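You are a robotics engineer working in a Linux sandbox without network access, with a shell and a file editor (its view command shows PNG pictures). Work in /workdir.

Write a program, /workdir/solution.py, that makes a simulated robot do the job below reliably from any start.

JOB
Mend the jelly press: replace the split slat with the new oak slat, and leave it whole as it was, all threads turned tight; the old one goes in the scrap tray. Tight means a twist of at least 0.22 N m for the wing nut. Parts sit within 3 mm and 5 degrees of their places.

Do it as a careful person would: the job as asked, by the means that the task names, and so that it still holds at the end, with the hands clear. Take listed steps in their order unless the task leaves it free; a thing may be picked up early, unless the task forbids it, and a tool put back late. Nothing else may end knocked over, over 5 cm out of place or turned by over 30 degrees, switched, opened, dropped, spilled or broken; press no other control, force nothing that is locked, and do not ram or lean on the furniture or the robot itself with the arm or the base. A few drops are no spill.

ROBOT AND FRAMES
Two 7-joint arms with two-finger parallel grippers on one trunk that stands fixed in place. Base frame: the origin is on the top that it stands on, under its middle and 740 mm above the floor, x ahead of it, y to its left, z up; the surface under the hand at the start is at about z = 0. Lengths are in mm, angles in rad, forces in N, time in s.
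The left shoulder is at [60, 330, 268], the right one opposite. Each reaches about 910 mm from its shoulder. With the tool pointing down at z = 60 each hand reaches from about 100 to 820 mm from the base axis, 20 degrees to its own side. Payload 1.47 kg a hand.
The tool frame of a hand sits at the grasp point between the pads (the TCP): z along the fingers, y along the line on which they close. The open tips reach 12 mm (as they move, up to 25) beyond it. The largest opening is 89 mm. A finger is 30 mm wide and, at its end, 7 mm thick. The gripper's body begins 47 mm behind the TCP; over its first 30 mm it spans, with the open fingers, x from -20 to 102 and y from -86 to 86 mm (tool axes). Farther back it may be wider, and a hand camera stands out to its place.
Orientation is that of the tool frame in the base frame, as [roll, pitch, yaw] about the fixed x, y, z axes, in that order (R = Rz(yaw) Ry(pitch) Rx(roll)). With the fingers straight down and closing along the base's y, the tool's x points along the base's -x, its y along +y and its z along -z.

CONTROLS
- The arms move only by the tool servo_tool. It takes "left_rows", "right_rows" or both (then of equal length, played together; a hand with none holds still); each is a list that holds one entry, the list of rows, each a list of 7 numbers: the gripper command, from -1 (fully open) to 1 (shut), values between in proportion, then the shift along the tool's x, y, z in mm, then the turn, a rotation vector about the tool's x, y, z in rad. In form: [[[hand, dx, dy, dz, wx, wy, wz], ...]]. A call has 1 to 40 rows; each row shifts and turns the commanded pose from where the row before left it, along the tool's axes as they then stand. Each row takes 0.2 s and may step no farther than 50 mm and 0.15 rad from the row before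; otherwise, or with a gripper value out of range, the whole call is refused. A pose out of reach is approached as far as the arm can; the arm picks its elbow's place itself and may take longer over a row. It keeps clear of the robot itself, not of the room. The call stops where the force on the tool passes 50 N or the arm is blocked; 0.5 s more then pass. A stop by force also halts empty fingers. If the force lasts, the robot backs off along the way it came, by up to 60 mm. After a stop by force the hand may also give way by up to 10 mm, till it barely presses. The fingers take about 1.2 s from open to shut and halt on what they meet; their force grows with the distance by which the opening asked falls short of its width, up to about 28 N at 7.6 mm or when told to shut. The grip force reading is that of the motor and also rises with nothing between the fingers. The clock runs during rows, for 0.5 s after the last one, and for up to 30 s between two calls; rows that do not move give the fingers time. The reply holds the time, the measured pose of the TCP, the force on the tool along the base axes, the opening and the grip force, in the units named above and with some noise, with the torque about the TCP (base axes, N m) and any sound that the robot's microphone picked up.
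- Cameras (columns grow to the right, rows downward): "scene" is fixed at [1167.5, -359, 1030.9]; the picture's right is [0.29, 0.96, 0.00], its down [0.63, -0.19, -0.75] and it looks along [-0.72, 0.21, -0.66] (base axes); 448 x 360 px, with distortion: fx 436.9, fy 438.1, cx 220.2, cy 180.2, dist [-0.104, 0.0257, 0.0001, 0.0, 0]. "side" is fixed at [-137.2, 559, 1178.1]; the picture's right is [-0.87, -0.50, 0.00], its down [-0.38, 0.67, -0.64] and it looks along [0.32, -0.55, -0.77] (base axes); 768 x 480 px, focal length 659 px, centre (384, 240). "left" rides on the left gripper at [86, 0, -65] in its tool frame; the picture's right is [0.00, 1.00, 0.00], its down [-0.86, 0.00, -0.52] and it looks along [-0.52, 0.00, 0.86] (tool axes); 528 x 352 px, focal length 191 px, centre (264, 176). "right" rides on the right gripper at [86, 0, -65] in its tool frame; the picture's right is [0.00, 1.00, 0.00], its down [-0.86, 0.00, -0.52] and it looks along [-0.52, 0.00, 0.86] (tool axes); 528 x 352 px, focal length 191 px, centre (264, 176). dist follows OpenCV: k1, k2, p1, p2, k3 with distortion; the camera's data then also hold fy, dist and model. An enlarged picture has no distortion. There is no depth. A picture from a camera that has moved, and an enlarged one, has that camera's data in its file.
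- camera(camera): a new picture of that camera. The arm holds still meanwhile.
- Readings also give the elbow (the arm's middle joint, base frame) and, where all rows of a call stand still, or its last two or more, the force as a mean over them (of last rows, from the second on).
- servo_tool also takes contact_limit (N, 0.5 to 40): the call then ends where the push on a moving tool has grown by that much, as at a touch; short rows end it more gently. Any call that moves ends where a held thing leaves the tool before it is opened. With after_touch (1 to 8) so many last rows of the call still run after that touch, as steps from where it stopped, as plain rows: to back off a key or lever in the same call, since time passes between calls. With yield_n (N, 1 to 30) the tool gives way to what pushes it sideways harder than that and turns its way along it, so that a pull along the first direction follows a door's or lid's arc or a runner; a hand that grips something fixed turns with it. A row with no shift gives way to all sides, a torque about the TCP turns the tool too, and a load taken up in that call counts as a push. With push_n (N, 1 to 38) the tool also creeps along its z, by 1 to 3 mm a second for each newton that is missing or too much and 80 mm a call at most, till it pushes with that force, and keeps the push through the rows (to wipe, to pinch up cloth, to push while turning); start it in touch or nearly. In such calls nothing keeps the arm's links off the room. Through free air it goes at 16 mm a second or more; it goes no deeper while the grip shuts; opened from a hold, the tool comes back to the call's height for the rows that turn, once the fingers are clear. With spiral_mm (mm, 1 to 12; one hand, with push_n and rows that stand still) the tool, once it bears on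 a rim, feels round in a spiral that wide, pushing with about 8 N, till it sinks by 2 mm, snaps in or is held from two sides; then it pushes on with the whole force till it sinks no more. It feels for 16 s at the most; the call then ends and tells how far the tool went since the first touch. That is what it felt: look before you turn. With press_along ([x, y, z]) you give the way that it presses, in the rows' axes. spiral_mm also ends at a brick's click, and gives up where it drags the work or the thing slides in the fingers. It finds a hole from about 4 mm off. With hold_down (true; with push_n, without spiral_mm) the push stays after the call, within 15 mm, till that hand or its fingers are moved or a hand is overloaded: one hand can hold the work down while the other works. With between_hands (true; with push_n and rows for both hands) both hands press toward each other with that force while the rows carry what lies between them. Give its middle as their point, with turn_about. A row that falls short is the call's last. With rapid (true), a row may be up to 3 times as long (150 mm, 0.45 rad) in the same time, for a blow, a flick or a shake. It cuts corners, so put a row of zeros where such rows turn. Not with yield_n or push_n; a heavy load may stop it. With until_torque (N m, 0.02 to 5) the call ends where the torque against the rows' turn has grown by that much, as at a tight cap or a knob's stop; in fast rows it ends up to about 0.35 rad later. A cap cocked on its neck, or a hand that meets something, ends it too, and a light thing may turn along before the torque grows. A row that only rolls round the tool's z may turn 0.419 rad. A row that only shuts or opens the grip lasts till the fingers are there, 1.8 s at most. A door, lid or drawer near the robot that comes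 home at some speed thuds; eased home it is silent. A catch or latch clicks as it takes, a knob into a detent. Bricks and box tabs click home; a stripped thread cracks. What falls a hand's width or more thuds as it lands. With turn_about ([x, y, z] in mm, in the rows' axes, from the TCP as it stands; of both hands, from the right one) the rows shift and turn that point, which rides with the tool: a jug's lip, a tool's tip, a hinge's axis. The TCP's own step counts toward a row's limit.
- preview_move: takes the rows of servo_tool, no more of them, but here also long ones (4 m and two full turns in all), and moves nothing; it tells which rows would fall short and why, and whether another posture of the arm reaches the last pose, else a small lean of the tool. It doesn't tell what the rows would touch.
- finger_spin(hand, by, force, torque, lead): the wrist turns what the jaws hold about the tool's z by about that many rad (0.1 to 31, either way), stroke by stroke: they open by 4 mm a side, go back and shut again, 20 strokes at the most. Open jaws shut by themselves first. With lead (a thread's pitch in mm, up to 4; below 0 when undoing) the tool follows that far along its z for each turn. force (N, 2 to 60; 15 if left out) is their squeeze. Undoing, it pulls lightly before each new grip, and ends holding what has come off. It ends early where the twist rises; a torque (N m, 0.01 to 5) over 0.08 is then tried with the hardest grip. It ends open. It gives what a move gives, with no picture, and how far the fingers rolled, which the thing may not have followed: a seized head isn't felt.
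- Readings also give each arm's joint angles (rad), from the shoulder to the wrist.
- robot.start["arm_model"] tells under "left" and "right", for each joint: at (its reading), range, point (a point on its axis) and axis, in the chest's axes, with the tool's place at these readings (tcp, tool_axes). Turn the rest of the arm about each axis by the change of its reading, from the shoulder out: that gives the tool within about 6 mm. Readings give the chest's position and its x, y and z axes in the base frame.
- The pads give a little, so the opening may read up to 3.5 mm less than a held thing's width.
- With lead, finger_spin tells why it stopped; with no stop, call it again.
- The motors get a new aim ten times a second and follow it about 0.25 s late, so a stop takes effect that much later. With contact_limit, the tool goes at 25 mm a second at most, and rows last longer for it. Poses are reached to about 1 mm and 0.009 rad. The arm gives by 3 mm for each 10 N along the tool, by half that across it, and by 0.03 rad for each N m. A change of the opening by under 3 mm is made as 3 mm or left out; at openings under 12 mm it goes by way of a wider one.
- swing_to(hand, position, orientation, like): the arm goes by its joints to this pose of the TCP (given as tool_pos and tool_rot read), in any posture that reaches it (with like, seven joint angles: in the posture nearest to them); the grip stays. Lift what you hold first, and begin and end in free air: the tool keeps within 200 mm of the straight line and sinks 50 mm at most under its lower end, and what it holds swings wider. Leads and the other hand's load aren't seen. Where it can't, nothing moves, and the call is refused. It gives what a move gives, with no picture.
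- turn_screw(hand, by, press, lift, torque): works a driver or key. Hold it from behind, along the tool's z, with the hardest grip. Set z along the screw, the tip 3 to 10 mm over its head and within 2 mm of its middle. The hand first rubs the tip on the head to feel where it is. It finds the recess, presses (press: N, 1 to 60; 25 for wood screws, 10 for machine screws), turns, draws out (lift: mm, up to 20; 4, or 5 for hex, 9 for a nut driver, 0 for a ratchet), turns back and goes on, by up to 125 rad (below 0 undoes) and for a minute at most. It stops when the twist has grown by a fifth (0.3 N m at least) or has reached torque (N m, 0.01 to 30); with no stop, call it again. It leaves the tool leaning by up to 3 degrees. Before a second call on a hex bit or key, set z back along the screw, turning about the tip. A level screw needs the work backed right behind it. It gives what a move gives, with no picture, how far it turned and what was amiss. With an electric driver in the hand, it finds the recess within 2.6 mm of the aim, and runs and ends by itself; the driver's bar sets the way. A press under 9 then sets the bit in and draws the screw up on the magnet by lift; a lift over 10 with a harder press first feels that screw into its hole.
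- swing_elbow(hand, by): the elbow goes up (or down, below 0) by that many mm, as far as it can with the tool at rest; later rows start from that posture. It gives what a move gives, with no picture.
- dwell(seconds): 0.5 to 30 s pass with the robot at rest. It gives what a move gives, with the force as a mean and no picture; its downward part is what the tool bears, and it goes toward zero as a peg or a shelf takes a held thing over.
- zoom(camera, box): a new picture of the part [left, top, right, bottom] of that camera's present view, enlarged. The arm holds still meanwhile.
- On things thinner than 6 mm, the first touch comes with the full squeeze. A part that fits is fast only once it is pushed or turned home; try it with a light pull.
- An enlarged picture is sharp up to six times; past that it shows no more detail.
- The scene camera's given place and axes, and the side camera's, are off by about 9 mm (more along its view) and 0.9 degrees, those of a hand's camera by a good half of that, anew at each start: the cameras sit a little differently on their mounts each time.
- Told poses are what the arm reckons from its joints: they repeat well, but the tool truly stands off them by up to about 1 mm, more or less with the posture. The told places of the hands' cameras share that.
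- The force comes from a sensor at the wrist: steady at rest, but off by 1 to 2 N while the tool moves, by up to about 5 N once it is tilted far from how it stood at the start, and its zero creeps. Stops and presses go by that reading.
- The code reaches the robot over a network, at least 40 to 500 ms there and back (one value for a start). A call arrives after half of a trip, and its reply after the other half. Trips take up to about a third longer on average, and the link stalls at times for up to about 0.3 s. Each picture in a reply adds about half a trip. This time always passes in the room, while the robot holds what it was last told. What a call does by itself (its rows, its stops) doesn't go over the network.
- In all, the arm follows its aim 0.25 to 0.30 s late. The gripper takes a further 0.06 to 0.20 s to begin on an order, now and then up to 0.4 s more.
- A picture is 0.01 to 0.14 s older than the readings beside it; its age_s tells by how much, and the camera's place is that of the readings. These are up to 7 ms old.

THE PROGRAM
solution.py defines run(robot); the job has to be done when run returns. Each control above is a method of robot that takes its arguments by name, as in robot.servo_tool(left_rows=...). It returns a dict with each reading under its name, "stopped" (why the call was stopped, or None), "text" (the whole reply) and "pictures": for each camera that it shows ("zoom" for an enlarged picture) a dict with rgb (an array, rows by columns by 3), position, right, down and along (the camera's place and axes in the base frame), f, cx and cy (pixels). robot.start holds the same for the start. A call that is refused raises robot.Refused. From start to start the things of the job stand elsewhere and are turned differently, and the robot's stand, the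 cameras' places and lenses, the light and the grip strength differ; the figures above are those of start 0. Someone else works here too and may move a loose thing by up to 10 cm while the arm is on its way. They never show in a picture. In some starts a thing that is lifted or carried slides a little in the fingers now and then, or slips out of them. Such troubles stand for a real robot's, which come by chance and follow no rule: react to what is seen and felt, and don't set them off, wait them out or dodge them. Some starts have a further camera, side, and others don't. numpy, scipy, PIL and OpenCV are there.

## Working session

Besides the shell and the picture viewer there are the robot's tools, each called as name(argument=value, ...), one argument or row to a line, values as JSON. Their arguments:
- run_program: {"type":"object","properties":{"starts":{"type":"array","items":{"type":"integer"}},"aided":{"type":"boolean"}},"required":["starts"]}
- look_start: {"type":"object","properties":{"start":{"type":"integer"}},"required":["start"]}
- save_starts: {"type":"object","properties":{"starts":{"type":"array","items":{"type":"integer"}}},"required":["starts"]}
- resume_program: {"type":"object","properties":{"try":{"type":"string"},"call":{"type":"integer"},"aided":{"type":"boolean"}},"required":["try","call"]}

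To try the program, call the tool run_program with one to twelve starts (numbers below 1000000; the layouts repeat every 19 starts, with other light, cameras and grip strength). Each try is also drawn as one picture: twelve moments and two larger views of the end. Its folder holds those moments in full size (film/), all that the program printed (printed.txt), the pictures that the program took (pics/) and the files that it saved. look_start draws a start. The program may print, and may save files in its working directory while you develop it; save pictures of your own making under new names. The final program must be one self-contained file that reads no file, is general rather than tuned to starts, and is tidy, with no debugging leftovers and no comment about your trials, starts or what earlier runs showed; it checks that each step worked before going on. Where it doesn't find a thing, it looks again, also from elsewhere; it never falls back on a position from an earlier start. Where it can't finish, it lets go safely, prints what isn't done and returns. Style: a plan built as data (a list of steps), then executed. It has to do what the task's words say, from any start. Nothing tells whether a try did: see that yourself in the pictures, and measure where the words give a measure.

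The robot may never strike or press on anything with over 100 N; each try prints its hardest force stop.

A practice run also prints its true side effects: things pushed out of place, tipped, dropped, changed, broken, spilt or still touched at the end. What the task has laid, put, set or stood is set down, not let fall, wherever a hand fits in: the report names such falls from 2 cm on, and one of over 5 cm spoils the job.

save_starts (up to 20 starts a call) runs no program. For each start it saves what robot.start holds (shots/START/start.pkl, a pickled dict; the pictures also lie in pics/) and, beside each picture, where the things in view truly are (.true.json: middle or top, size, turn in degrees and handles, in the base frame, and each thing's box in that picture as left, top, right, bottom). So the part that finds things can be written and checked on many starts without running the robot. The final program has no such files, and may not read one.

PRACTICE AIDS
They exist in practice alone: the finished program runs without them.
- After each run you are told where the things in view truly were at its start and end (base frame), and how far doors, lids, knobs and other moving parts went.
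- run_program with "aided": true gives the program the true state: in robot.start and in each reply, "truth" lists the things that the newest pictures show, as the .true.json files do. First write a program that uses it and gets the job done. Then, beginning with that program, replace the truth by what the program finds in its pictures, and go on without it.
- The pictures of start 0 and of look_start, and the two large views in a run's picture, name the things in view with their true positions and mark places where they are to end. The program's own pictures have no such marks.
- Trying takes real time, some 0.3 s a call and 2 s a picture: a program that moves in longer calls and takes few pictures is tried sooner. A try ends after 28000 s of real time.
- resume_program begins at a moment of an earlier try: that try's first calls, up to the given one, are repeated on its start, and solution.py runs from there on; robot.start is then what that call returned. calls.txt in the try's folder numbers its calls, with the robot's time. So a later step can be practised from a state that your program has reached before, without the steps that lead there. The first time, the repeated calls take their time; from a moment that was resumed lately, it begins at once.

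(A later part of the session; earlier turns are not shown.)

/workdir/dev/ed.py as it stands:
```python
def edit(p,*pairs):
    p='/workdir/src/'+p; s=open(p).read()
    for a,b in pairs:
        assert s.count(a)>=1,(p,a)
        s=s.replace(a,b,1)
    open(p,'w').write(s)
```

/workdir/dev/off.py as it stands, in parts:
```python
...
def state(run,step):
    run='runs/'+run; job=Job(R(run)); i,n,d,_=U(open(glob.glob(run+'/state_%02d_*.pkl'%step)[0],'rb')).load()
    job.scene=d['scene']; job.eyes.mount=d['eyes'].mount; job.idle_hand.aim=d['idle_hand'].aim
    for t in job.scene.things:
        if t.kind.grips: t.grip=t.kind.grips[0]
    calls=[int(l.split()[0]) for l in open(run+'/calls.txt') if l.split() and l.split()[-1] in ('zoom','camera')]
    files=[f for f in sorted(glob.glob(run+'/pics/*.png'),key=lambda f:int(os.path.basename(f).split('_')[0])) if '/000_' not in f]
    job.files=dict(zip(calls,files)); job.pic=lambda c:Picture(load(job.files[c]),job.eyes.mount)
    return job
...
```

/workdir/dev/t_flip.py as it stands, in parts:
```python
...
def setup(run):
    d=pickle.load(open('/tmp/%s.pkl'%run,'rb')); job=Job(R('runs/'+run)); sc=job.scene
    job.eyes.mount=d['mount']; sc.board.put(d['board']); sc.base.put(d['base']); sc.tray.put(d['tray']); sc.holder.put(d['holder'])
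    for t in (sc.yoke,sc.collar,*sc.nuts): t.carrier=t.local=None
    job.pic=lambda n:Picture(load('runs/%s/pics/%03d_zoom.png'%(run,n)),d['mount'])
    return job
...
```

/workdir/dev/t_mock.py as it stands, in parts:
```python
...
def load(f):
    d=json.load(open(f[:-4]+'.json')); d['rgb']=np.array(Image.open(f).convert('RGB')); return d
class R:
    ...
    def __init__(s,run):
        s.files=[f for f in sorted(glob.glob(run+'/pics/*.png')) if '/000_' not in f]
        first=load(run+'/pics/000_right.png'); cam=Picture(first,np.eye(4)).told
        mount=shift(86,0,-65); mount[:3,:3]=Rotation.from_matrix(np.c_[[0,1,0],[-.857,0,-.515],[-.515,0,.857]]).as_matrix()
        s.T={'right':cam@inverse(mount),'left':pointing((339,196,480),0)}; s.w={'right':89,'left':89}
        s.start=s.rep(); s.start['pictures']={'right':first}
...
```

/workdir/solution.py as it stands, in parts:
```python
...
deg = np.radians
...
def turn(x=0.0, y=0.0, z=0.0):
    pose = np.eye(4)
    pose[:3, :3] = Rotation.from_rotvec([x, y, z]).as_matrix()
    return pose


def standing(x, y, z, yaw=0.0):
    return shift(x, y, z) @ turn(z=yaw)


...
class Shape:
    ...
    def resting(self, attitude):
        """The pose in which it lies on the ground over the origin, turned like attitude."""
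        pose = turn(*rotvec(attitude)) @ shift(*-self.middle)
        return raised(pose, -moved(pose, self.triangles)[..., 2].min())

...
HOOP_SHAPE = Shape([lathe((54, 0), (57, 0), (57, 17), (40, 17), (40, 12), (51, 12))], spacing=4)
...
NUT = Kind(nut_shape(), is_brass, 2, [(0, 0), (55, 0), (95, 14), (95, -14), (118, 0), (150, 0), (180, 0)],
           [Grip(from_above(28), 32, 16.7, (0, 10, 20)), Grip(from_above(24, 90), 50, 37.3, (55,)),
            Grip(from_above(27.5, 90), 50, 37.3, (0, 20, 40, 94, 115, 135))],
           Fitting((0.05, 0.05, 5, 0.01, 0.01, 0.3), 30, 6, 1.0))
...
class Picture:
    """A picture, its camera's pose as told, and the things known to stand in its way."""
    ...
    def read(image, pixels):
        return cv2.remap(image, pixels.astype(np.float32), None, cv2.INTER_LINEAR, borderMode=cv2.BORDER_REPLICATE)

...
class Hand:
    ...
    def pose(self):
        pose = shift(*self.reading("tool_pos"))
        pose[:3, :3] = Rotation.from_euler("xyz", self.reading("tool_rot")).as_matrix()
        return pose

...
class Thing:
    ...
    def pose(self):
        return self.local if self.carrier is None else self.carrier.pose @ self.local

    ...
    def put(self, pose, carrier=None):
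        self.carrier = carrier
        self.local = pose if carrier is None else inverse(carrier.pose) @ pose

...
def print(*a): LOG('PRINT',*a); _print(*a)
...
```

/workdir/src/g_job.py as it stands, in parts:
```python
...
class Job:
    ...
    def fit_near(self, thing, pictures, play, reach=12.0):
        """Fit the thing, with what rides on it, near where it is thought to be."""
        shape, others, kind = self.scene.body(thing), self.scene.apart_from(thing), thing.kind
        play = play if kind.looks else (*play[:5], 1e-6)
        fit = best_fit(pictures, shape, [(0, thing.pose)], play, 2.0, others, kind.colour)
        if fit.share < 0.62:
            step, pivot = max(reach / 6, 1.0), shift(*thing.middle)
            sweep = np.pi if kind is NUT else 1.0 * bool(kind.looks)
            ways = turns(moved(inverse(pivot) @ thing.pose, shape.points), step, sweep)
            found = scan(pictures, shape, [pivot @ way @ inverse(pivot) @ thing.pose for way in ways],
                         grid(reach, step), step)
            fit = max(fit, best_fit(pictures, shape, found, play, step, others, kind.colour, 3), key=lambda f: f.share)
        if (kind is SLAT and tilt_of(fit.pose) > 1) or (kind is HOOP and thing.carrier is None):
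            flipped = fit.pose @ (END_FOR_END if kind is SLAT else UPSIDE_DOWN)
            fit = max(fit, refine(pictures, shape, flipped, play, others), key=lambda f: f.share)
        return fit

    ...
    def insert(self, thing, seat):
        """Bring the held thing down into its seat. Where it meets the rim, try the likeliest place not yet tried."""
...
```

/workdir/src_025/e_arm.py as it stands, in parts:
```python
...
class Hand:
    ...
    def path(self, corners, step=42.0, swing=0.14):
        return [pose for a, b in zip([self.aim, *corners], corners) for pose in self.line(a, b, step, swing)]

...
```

```bash
cd /workdir && grep -v "   preview" runs/068_start307/log.txt | sed -e 's/J \[[^]]*\]//' | cut -c1-190 | head -190
```

```text
   3    t591 n1 g0.15 [297.1 -43.7 330.1]  F [-0.5, 0.3, -0.5] Tz 0.0 w 38.0   
   4    t592 n4 g0.15 [309.7 -30.1 300.1]  F [-0.4, 0.2, -0.4] Tz 0.01 w 38.0   
   5 FIT fit_near hoop 0.08/0.06 135 col 0.51 [309.87 -29.49  11.93] y0.00 t0.01 d [-0.13  0.51 -0.07] 0.1s
   5 FIT fit_near hoop 0.13/0.07 138 col 0.51 [308.49 -25.05  11.98] y0.00 t0.00 d [-1.51  4.95 -0.02] 0.1s
   6    t594 n3 g0.15 [309.7 -30.1 300.4]  F [-0.3, 0.1, -0.3] Tz 0.01 w 38.0   
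   8    t599 n22 g0.15 [309.3 -30.  300.1]  F [-0.1, 0.3, -0.3] Tz 0.0 w 38.0   
   9       mid [235.67 -65.82  49.3 ]
   9 FIT search_fallen hoop 0.72/0.66 675 col 0.82 [239.97 -65.13  56.6 ] y-69.50 t149.16 d [-70.03 -35.13  44.6 ] 5.3s
  10    t631 n6 g0.15 [235.3 -65.7 220. ]  F [-0.3, 0.3, -0.2] Tz 0.01 w 38.0   
  12    t635 n14 g0.15 [235.6 -65.6 219.5]  F [-0.3, 0.4, -0.2] Tz 0.01 w 38.0   
  13       mid [235.72 -65.98  48.14]
  13 FIT search_fallen hoop 0.82/0.79 661 col 0.92 [239.96 -65.28  55.48] y-76.09 t149.69 d [-70.04 -35.28  43.48] 3.4s
  14    t649 n9 g0.15 [277.1  91.9 300.8]  F [-0.3, 0.1, 0.0] Tz 0.01 w 38.0   
  15 FIT fit_near press 0.66/0.64 1394 col 0.68 [277.9   91.83  12.32] y-72.68 t0.07 d [0.23 0.58 0.32] 0.2s
  16    t653 n13 g0.15 [ 319.9 -220.4  299.3]  F [-0.2, 0.2, -0.3] Tz 0.0 w 38.0   
  17 FIT fit_near scrap tray 0.46/0.33 408 col 0.83 [ 319.68 -219.84   11.16] y0.33 t0.15 d [-0.31  0.33 -0.84] 0.1s
  17 FIT fit_near scrap tray 0.46/0.33 408 col 0.83 [ 319.68 -219.84   11.16] y0.33 t0.15 d [-0.31  0.33 -0.84] 0.2s
  18    t655 n3 g0.15 [ 319.9 -220.   299.4]  F [-0.2, 0.3, -0.2] Tz 0.0 w 38.0   
  20    t660 n22 g0.15 [ 319.7 -220.6  299.7]  F [-0.3, 0.0, -0.2] Tz 0.0 w 38.0   
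  21 FIT search scrap tray 0.43/0.29 826 col 0.84 [ 319.49 -220.27   12.  ] y0.30 t0.00 d [-0.49 -0.11 -0.  ] 1.1s
  22    t665 n10 g0.15 [ 319.6 -220.3  299.4]  F [-0.6, 0.2, -0.1] Tz 0.0 w 38.0   
  24    t671 n25 g0.15 [ 319.7 -220.2  299.7]  F [-0.3, 0.2, -0.1] Tz 0.0 w 38.0   
  25 FIT search scrap tray 0.49/0.37 838 col 0.84 [ 320.11 -218.61   12.  ] y0.27 t0.00 d [ 0.12  1.56 -0.  ] 0.9s
  26    t677 n17 g0.15 [ 219.6 -157.6  299.4]  F [-0.2, 0.0, -0.1] Tz 0.01 w 38.0   
  27 FIT fit_near slat holder 0.86/0.81 130 col 0.98 [ 207.08 -157.71   12.6 ] y-89.48 t0.14 d [-0.03  0.23  0.6 ] 0.1s
  28    t680 n8 g0.15 [353.4 -76.6 300.2]  F [-0.4, 0.1, -0.2] Tz 0.0 w 38.0   
  29 FIT fit_near yoke 0.66/0.63 442 col 0.52 [351.39 -76.8   12.4 ] y-102.37 t0.12 d [-2.61  0.2   0.4 ] 0.1s
  30    t682 n7 g0.15 [219.1 -70.6 299.8]  F [0.1, 0.2, -0.5] Tz 0.0 w 38.0   
  31 FIT fit_near collar 0.13/0.11 253 col 0.48 [200.03 -70.36  11.71] y0.00 t0.02 d [ 0.03 -0.36 -0.29] 0.1s
  31 FIT fit_near collar 0.90/0.88 273 col 0.82 [186.92 -73.64  12.56] y0.00 t0.12 d [-13.08  -3.64   0.56] 0.1s
  32    t684 n6 g0.15 [ 292.6 -149.2  300. ]  F [-0.3, 0.4, -0.2] Tz 0.01 w 38.0   
  33 FIT fit_near first wing nut 0.79/0.77 171 col 0.94 [ 292.77 -148.61   12.07] y98.60 t0.05 d [-0.23  0.39  0.07] 0.1s
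  34    t688 n13 g0.15 [ 354.  -448.5  299.1]  F [-0.1, 0.2, -0.1] Tz 0.01 w 38.0   
  35 FIT fit_near second wing nut 0.76/0.70 173 col 0.86 [ 353.6  -447.49   -0.01] y105.85 t0.01 d [-0.4   0.51 -0.01] 0.1s
  35 === STEP 11 put the hoop back
  37    t690 n1 g0.55 [ 354.  -448.2  299. ]  F [-0.2, 0.2, -0.1] Tz 0.01 w 20.0   
  38    t697 n32 g0.55 [ 237.9 -125.   178.2]  F [0.0, 0.1, -0.1] Tz 0.01 w 20.0   
  39    t699 n10 g0.55 [ 237.7 -125.4  132.1]  F [0.0, 0.1, -0.1] Tz 0.01 w 20.0 {'contact_limit': 8}  
  40 FIT fit_near hoop 0.89/0.88 292 col 0.84 [239.98 -65.25  55.63] y-164.53 t149.68 d [0.02 0.02 0.15] 0.1s
  41    t701 n4 g0.55 [ 242.7 -122.5  112.6]  F [-0.1, 0.2, -0.1] Tz 0.0 w 20.0 {'contact_limit': 8}  
  42    t702 n1 g0.55 [ 242.5 -122.5  112.6]  F [0.0, 0.2, -0.2] Tz 0.0 w 20.0   
  43    t703 n1 g0.55 [ 243.4 -123.2  112.6]  F [-0.1, 0.1, -0.2] Tz 0.01 w 20.0   
  44    t706 n14 g0.55 [ 252.8 -119.4   74.1]  F [0.0, 0.0, -0.1] Tz 0.02 w 20.0 {'contact_limit': 5}  
  45    t708 n1 g1.00 [ 253.  -119.2   73.9]  F [0.5, 0.4, -0.3] Tz -0.05 w 4.0   
  46    t710 n7 g1.00 [ 252.4 -119.9  102.2]  F [-0.4, -0.2, -2.6] Tz 0.0 w 4.5 {'contact_limit': 15}  
  49    t720 n40 g1.00 [ 317.2 -286.8  187.4]  F [-0.1, 0.2, -2.2] Tz -0.01 w 4.5   
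  50    t722 n11 g1.00 [ 327.5 -331.5  131.6]  F [-0.6, 0.2, -2.5] Tz 0.06 w 4.5   
  51 FIT measure_held hoop 0.31/0.30 166  [ 271.42 -332.95  120.93] y-74.87 t95.97 d [0.97 0.52 0.15] 0.3s
  52    t725 n9 g1.00 [ 327.1 -331.9   86.6]  F [-0.5, -0.2, -2.1] Tz 0.04 w 4.5 {'contact_limit': 8}  
  53    t729 n18 g1.00 [ 327.3 -332.3   67.5]  F [-0.7, 0.1, -2.0] Tz 0.06 w 4.0 {'contact_limit': 3.0} stopped in row 16 (right hand): the force on the tool changed by as much as was asked;
  54    t730 n5 g1.00 [ 327.5 -330.9   67.4]  F [-0.3, 0.0, -0.7] Tz 0.06 w 4.0 {'contact_limit': 3.0} stopped in row 3 (right hand): the force on the tool changed by as much as was asked; t
  55    t732 n1 g0.78 [ 327.3 -331.5   67.3]  F [-0.6, 0.1, 0.1] Tz 0.05 w 10.0   
  56    t733 n1 g0.55 [ 327.3 -331.5   67.3]  F [-0.5, 0.1, 0.0] Tz 0.04 w 20.0   
  57    t734 n3 g0.55 [ 333.2 -311.4   88.7]  F [-0.6, -0.1, 0.0] Tz 0.05 w 20.0   
  58    t735 n1 g0.55 [ 332.6 -311.6  108.7]  F [-0.8, -0.1, 0.0] Tz 0.06 w 20.0   
  59 FIT fit_near hoop 0.43/0.34 222 col 0.76 [ 269.76 -333.68   59.83] y-30.78 t90.16 d [ 0.12 -0.06  3.04] 0.1s
  59 FIT fit_near hoop 0.41/0.39 227 col 0.74 [ 272.05 -334.96   57.24] y-30.36 t90.35 d [ 2.41 -1.34  0.46] 0.1s
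  59 PRINT hoop: the hoop did not stay where it was put
  60    t737 n6 g0.55 [ 331.8 -311.3  329.6]  F [-0.3, -0.2, 0.4] Tz 0.01 w 20.0   
  61    t738 n3 g0.55 [ 332.3 -311.3  420. ]  F [-0.6, -0.1, 0.0] Tz 0.04 w 20.0   
  61 SWING drift 0.99 [-0.92 -0.83  0.93  1.97 -0.14  1.82  1.62] [ 332.3 -311.3  420. ] y-106.00 t135.48
  62    swung [ 0.07 -0.62  0.    2.03  0.    1.74 -0.01] [ 332.4 -311.5  420.5] y4.18 t179.71 None 740.8
  63    t743 n7 g0.55 [ 289.9 -343.3  299.6]  F [-0.4, 0.4, 0.0] Tz 0.01 w 20.0   
  64 FIT fit_near hoop 0.40/0.38 154 col 0.74 [ 270.49 -333.86   55.2 ] y-178.34 t90.19 d [ 0.85 -0.24 -1.59] 0.1s
  64 FIT fit_near hoop 0.41/0.39 156 col 0.62 [ 271.66 -334.09   56.91] y-6.30 t89.77 d [ 2.02 -0.47  0.12] 0.1s
  65    t744 n3 g0.55 [ 290.1 -342.7  299.2]  F [-0.5, -0.1, -0.1] Tz 0.01 w 20.0   
  67    t750 n22 g0.55 [ 289.9 -342.8  298.8]  F [-0.6, 0.1, -0.1] Tz 0.01 w 20.0   
  68       mid [ 269.42 -343.92   58.07]
  68 FIT search_fallen hoop 0.89/0.86 309 col 0.81 [ 271.47 -335.67   58.02] y161.42 t89.70 d [ 1.83 -2.06  1.24] 5.0s
  69    t781 n5 g0.55 [ 290.6 -345.   218.8]  F [-0.6, -0.2, -0.2] Tz 0.01 w 20.0   
  71    t784 n14 g0.55 [ 290.5 -345.1  219.1]  F [-0.6, 0.0, -0.1] Tz 0.01 w 20.0   
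  72       mid [ 269.15 -343.96   56.63]
  72 FIT search_fallen hoop 0.85/0.84 464 col 0.90 [ 271.21 -335.71   56.61] y164.94 t89.89 d [ 1.57 -2.09 -0.17] 4.7s
  73    t803 n17 g0.55 [279.5  92.6 298.6]  F [-0.7, 0.0, 0.0] Tz 0.01 w 20.0   
  74 FIT fit_near press 0.64/0.62 1418 col 0.63 [277.97  91.77  12.28] y-72.67 t0.08 d [ 0.07 -0.06 -0.04] 0.2s
  75    t806 n13 g0.55 [ 320.6 -218.6  299. ]  F [-0.3, -0.3, -0.1] Tz 0.0 w 20.0   
  76 FIT fit_near scrap tray 0.42/0.26 406 col 0.86 [ 319.54 -217.77   11.04] y0.34 t0.12 d [-0.57  0.84 -0.96] 0.1s
  76 FIT fit_near scrap tray 0.42/0.26 406 col 0.86 [ 319.54 -217.77   11.04] y0.34 t0.12 d [-0.57  0.84 -0.96] 0.2s
  77    t808 n3 g0.55 [ 320.8 -218.1  298.9]  F [-0.5, 0.4, -0.2] Tz 0.01 w 20.0   
  79    t813 n22 g0.55 [ 320.9 -218.4  299.5]  F [-0.5, 0.1, -0.1] Tz 0.01 w 20.0   
  80 FIT search scrap tray 0.47/0.35 813 col 0.85 [ 319.49 -217.46   12.  ] y0.14 t0.00 d [-0.62  1.15 -0.  ] 1.1s
  81    t819 n10 g0.55 [ 320.9 -217.8  298.3]  F [-0.4, 0.0, 0.0] Tz 0.01 w 20.0   
  83    t824 n25 g0.55 [ 321.3 -218.   299.2]  F [-0.6, 0.1, -0.2] Tz 0.0 w 20.0   
  84 FIT search scrap tray 0.48/0.35 837 col 0.83 [ 319.93 -218.5    12.  ] y0.18 t0.00 d [-0.18  0.11 -0.  ] 0.9s
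  85    t831 n17 g0.55 [ 221.  -157.1  298.2]  F [-0.4, 0.1, -0.1] Tz 0.0 w 20.0   
  86 FIT fit_near slat holder 0.89/0.85 130 col 0.99 [ 207.02 -157.82   13.06] y-89.56 t0.27 d [-0.07 -0.11  0.45] 0.1s
  87    t833 n8 g0.55 [352.3 -75.9 299.1]  F [-0.5, 0.1, -0.1] Tz 0.01 w 20.0   
  88 FIT fit_near yoke 0.70/0.66 440 col 0.52 [351.24 -76.7   12.45] y-102.56 t0.19 d [-0.15  0.1   0.05] 0.1s
  89    t836 n7 g0.55 [220.3 -73.2 298.6]  F [-0.2, -0.1, -0.1] Tz 0.01 w 20.0   
  90 FIT fit_near collar 0.92/0.88 331 col 0.86 [185.48 -75.19  12.62] y-0.00 t0.19 d [-1.44 -1.54  0.06] 0.1s
  91    t838 n6 g0.55 [ 293.2 -148.4  298.4]  F [-0.5, 0.0, -0.1] Tz 0.0 w 20.0   
  92 FIT fit_near first wing nut 0.75/0.74 173 col 0.92 [ 293.02 -148.7    12.12] y98.62 t0.09 d [ 0.25 -0.09  0.05] 0.1s
  93    t841 n13 g0.55 [ 353.7 -446.8  298.3]  F [-0.5, 0.1, -0.1] Tz 0.01 w 20.0   
  94 FIT fit_near second wing nut 0.77/0.72 173 col 0.88 [ 353.59 -447.61   -0.1 ] y105.85 t0.04 d [-0.01 -0.12 -0.09] 0.1s
  96    t843 n1 g0.24 [ 354.4 -447.2  298.4]  F [-0.5, 0.3, -0.1] Tz 0.0 w 34.0   
  97    t847 n19 g0.24 [ 287.5 -435.2  163.7]  F [0.0, -0.2, -0.5] Tz 0.05 w 34.0   
  98    t849 n6 g0.24 [ 287.6 -434.9  135.1]  F [0.2, -0.1, -0.4] Tz 0.06 w 34.0 {'contact_limit': 8}  
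  99 FIT fit_near hoop 0.89/0.85 199 col 0.81 [ 271.61 -335.23   56.65] y166.60 t90.07 d [0.4  0.48 0.04] 0.1s
 100    t851 n5 g0.24 [ 293.3 -422.1  120.6]  F [0.0, -0.4, -0.5] Tz 0.06 w 34.0 {'contact_limit': 8}  
 101    t852 n1 g0.24 [ 293.3 -421.9  120.6]  F [0.0, -0.3, -0.6] Tz 0.05 w 34.0   
 102    t853 n1 g0.24 [ 292.4 -421.4  121.9]  F [-0.1, -0.4, -0.5] Tz 0.04 w 34.0   
 103    t853 n1 g0.24 [ 291.8 -421.9  121.9]  F [0.0, -0.3, -0.6] Tz 0.04 w 34.0   
 104    t859 n24 g0.24 [ 308.7 -375.4   73.3]  F [0.1, -0.6, -0.6] Tz 0.07 w 34.0 {'contact_limit': 5}  
 105    t860 n1 g1.00 [ 308.7 -375.3   72.8]  F [0.0, -0.5, -0.5] Tz 0.06 w 18.8   
 106    t862 n7 g1.00 [ 308.6 -376.   101. ]  F [-0.1, -0.5, -3.0] Tz 0.04 w 18.8 {'contact_limit': 15}  
 109    t867 n14 g1.00 [ 304.2 -388.9  119.3]  F [-0.4, -0.2, -2.2] Tz 0.02 w 18.8   
 110 FIT measure_held hoop 0.86/0.83 129  [ 255.23 -388.94   91.28] y81.49 t6.49 d [-0.47  1.52  1.89] 0.2s
 111    t869 n5 g1.00 [ 302.9 -393.8  101.4]  F [-0.3, 0.0, -2.3] Tz 0.02 w 18.8   
 112    t872 n11 g1.00 [ 303.4 -392.6   51.1]  F [-0.3, 0.0, -2.1] Tz 0.01 w 18.0 {'contact_limit': 8}  
 113    t875 n18 g1.00 [ 303.6 -393.1   38.4]  F [-0.3, 0.0, -2.2] Tz 0.01 w 18.0 {'contact_limit': 3.0} stopped in row 12 (right hand): the force on the tool changed by as much as was asked
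 114    t876 n10 g1.00 [ 303.4 -393.2   37.9]  F [-0.2, -0.2, -2.2] Tz 0.01 w 18.0 {'contact_limit': 3.0} stopped in row 3 (right hand): the force on the tool changed by as much as was asked
 115    t877 n1 g0.46 [ 303.6 -393.2   38. ]  F [-0.1, -0.2, 0.1] Tz 0.0 w 24.5   
 116    t878 n1 g0.24 [ 303.6 -393.2   37.9]  F [-0.2, -0.3, 0.1] Tz 0.0 w 33.5   
 117    t879 n3 g0.24 [ 306.4 -375.    61.3]  F [-0.3, -0.2, 0.0] Tz 0.02 w 33.5   
 118    t880 n1 g0.24 [ 306.2 -375.    81.6]  F [-0.5, -0.3, -0.1] Tz 0.03 w 33.5   
 119 FIT fit_near hoop 0.89/0.83 163 col 0.99 [ 256.99 -388.34    0.89] y81.49 t0.06 d [1.42 1.51 0.89] 0.1s
 121    t882 n1 g0.15 [ 306.6 -374.6   81.5]  F [-0.3, -0.1, -0.1] Tz 0.01 w 37.5   
 122    t884 n8 g0.15 [ 303.7 -395.1   81.4]  F [-0.2, -0.1, 0.0] Tz 0.0 w 37.5   
 123    t885 n3 g0.15 [ 303.8 -395.    67.5]  F [-0.4, 0.0, -0.2] Tz 0.0 w 37.5 {'contact_limit': 8}  
 124 FIT fit_near hoop 0.93/0.90 197 col 0.90 [ 256.6  -388.08    0.57] y81.49 t0.08 d [-0.39  0.27  0.57] 0.1s
 125    t886 n1 g0.15 [ 303.4 -394.5   47.5]  F [-0.1, 0.0, 0.1] Tz 0.01 w 37.5   
 126    t888 n6 g0.15 [ 303.6 -394.4   29.6]  F [-0.1, -0.2, 0.0] Tz 0.0 w 37.5 {'contact_limit': 5}  
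 127    t890 n1 g1.00 [ 303.5 -394.5   29.6]  F [-0.9, -0.7, 1.2] Tz -0.03 w 19.2   
 128    t892 n7 g1.00 [ 303.8 -394.8   57.8]  F [-0.1, 0.0, -2.4] Tz 0.01 w 19.2 {'contact_limit': 15}  
 130    t899 n30 g1.00 [235.2  77.9 178.2]  F [-0.1, 0.0, -2.0] Tz 0.01 w 18.8   
 131    t900 n5 g1.00 [235.1  77.1 157.7]  F [-0.3, -0.2, -2.2] Tz 0.01 w 18.8 {'contact_limit': 8}  
 132 FIT fit_near press 0.67/0.63 843 col 0.88 [278.26  92.09  12.27] y-72.49 t0.07 d [ 0.29  0.32 -0.01] 0.1s
 133 FIT measure_held hoop 0.90/0.86 159  [279.9   91.3  125.65] y-72.81 t1.17 d [ 0.05 -0.31 -2.59] 0.1s
 134    t902 n1 g1.00 [233.3  79.1 158.9]  F [-0.1, -0.2, -2.2] Tz 0.01 w 18.8   
 135    t903 n5 g1.00 [233.3  79.  144. ]  F [-0.1, -0.2, -2.2] Tz 0.01 w 18.8 {'contact_limit': 4}  
 136    t904 n1 g1.00 [233.3  78.9 143.5]  F [-0.3, -0.3, -2.1] Tz 0.01 w 18.8   
 137    t908 n19 g1.00 [233.4  78.4 128.8]  F [-0.1, -0.1, -2.1] Tz 0.0 w 18.8 {'contact_limit': 3.0} stopped in row 18 (right hand): the force on the tool changed by as much as was asked; t
 138    t910 n5 g1.00 [233.5  78.8 128.8]  F [-0.2, -0.3, -1.8] Tz 0.0 w 18.8 {'contact_limit': 3.0} stopped in row 4 (right hand): the force on the tool changed by as much as was asked; the
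 139    t910 n1 g0.44 [233.5  78.8 128.9]  F [-0.3, -0.3, 0.1] Tz 0.01 w 24.5   
 140    t912 n1 g0.15 [233.5  78.8 128.8]  F [-0.2, -0.3, 0.1] Tz 0.0 w 37.5   
 141    t913 n3 g0.15 [233.4  79.2 158.6]  F [-0.2, -0.1, -0.3] Tz 0.0 w 37.5   
 142    t914 n1 g0.15 [233.4  79.2 178.5]  F [-0.1, -0.5, -0.3] Tz 0.0 w 37.5   
 143 FIT fit_near hoop 0.89/0.87 198 col 0.97 [277.94  92.81  96.4 ] y-72.40 t0.13 d [-0.36  0.62  0.13] 0.1s
 144    t915 n4 g0.15 [232.7  78.2 329.5]  F [0.0, -0.2, -0.1] Tz 0.0 w 37.5   
 144 === END
```

View /workdir/runs/068_start307/film.png

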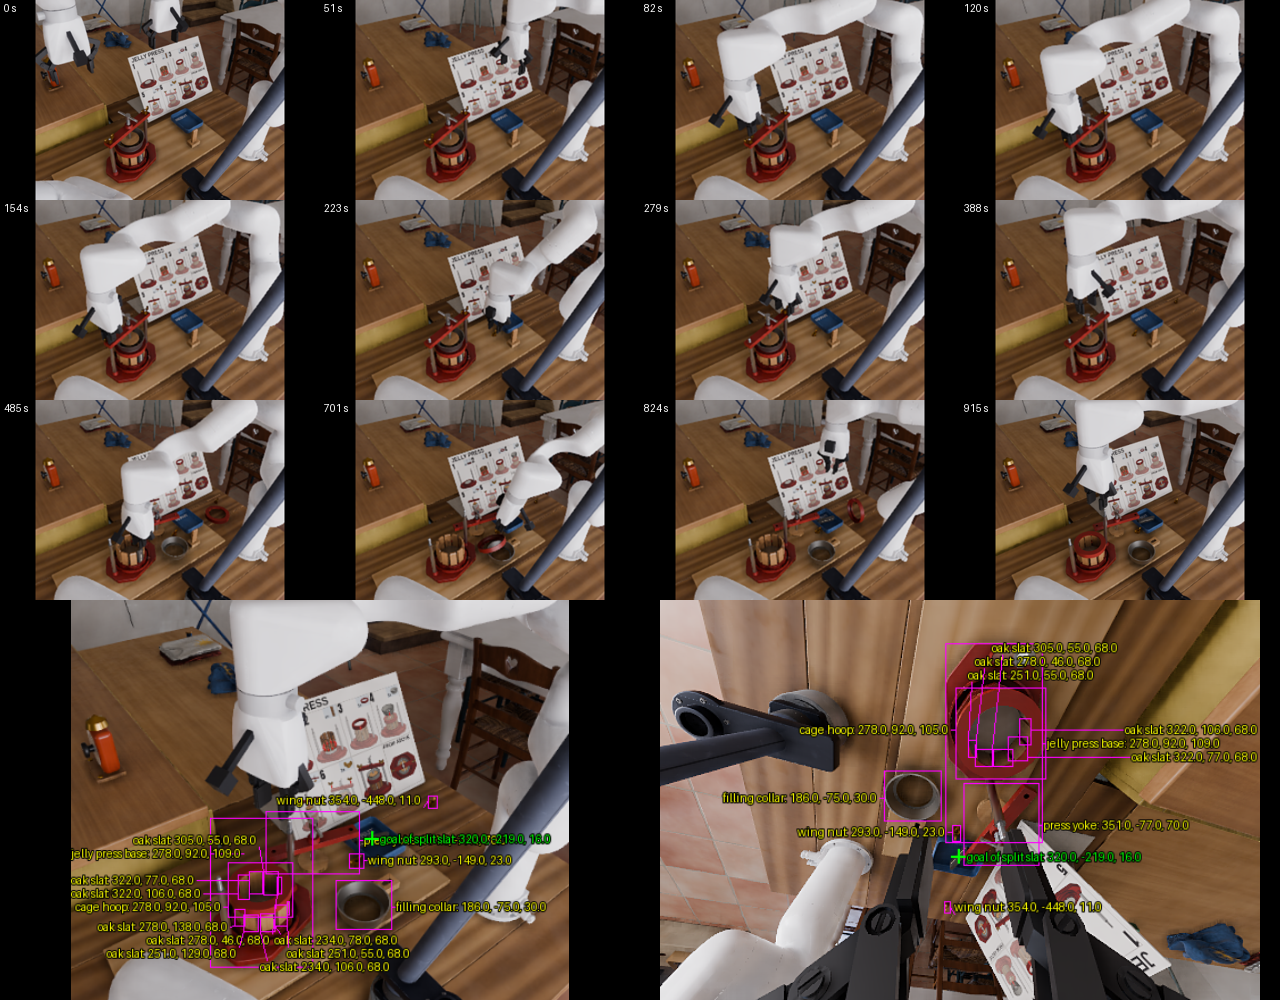

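```bash
cd /workdir && python - <<'EOF'
import sys; sys.path.insert(0,'dev')
from ed import edit
edit('g_job.py',
("""        play = play if kind.looks else (*play[:5], 1e-6)
""","""        has_heading = bool(kind.looks) or abs(thing.pose[2, 2]) < 0.6
        play = play if has_heading else (*play[:5], 1e-6)
"""),
("""            sweep = np.pi if kind is NUT else 1.0 * bool(kind.looks)
""","""            sweep = np.pi if kind is NUT else 1.0 * has_heading
"""))
EOF
./build.sh && python dev/lint.py && cat > /tmp/t3.py <<'EOF'
import sys,os; sys.argv=sys.argv[:1]
exec(open('dev/t_flip.py').read())
job=setup('067_start307'); sc=job.scene; h=sc.hoop; r='runs/068_start307'
calls=[int(l.split()[0]) for l in open(r+'/calls.txt') if l.split() and l.split()[-1] in ('zoom','camera')]
files=[f for f in sorted(glob.glob(r+'/pics/*.png'),key=lambda f:int(os.path.basename(f).split('_')[0])) if '/000_' not in f]
m=dict(zip(calls[::-1],files[::-1])); base=351 if max(calls)>300 else 0
for c in (59,64):
  for dy in (-8,0,8):
    p=Picture(load(m[base+c]),job.eyes.mount); h.put(standing(269.2,-344,0,deg(166+dy))@HOOP_SHAPE.resting(turn(x=np.pi/2)))
    g=job.fit_near(h,[p],h.play); print(c,dy,'%.2f'%g.share,g.pose[:3,3],g.pose[:3,2].round(2).tolist())
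EOF
python /tmp/t3.py; diff clean_067.py solution.py; python dev/t_mock.py runs/067_start301; cp solution.py clean_069.py; cp -r src src_069
```

```text
59 -8 0.85 [ 271.5 -335.7   57.2] [-0.24, -0.97, -0.0]
59 0 0.84 [ 271.5 -335.7   57.2] [-0.24, -0.97, -0.0]
59 8 0.84 [ 271.5 -335.7   57.2] [-0.24, -0.97, -0.0]
64 -8 0.87 [ 271.5 -335.6   58.2] [-0.24, -0.97, 0.0]
64 0 0.84 [ 271.5 -335.6   58.1] [-0.24, -0.97, 0.0]
64 8 0.87 [ 271.5 -335.6   58.2] [-0.24, -0.97, 0.0]
346a347
> UPSIDE_DOWN = shift(z=17) @ turn(y=np.pi)
368,369c369,371
< HOOP = Kind(HOOP_SHAPE, is_red, 0, RING_RESTS,
<             [Grip(shift(y=-47.2) @ from_above(30), 38, 19)],
---
> HOOP = Kind(HOOP_SHAPE, is_red, 0, [*RING_RESTS, (90, 0), (145, 0), (162, 0), (180, 0)],
>             [Grip(shift(y=-47.2) @ from_above(30), 38, 19), Grip(shift(y=-47.2) @ from_above(34), 34, 19, (45,)),
>              Grip(shift(y=-54.2) @ from_above(9.5), 20, 4.8, (135,))],
1129c1131,1132
<         play = play if kind.looks else (*play[:5], 1e-6)
---
>         has_heading = bool(kind.looks) or abs(thing.pose[2, 2]) < 0.6
>         play = play if has_heading else (*play[:5], 1e-6)
1133c1136
<             sweep = np.pi if kind is NUT else 1.0 * bool(kind.looks)
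---
>             sweep = np.pi if kind is NUT else 1.0 * has_heading
1138,1139c1141,1143
<         if kind is SLAT and tilt_of(fit.pose) > 1:
<             fit = max(fit, refine(pictures, shape, fit.pose @ END_FOR_END, play, others), key=lambda f: f.share)
---
>         if (kind is SLAT and tilt_of(fit.pose) > 1) or (kind is HOOP and thing.carrier is None):
>             flipped = fit.pose @ (END_FOR_END if kind is SLAT else UPSIDE_DOWN)
>             fit = max(fit, refine(pictures, shape, flipped, play, others), key=lambda f: f.share)
runs/067_start301 [ 391. -127.] [ 431. -333.] [ 328. -351.] 21s
```

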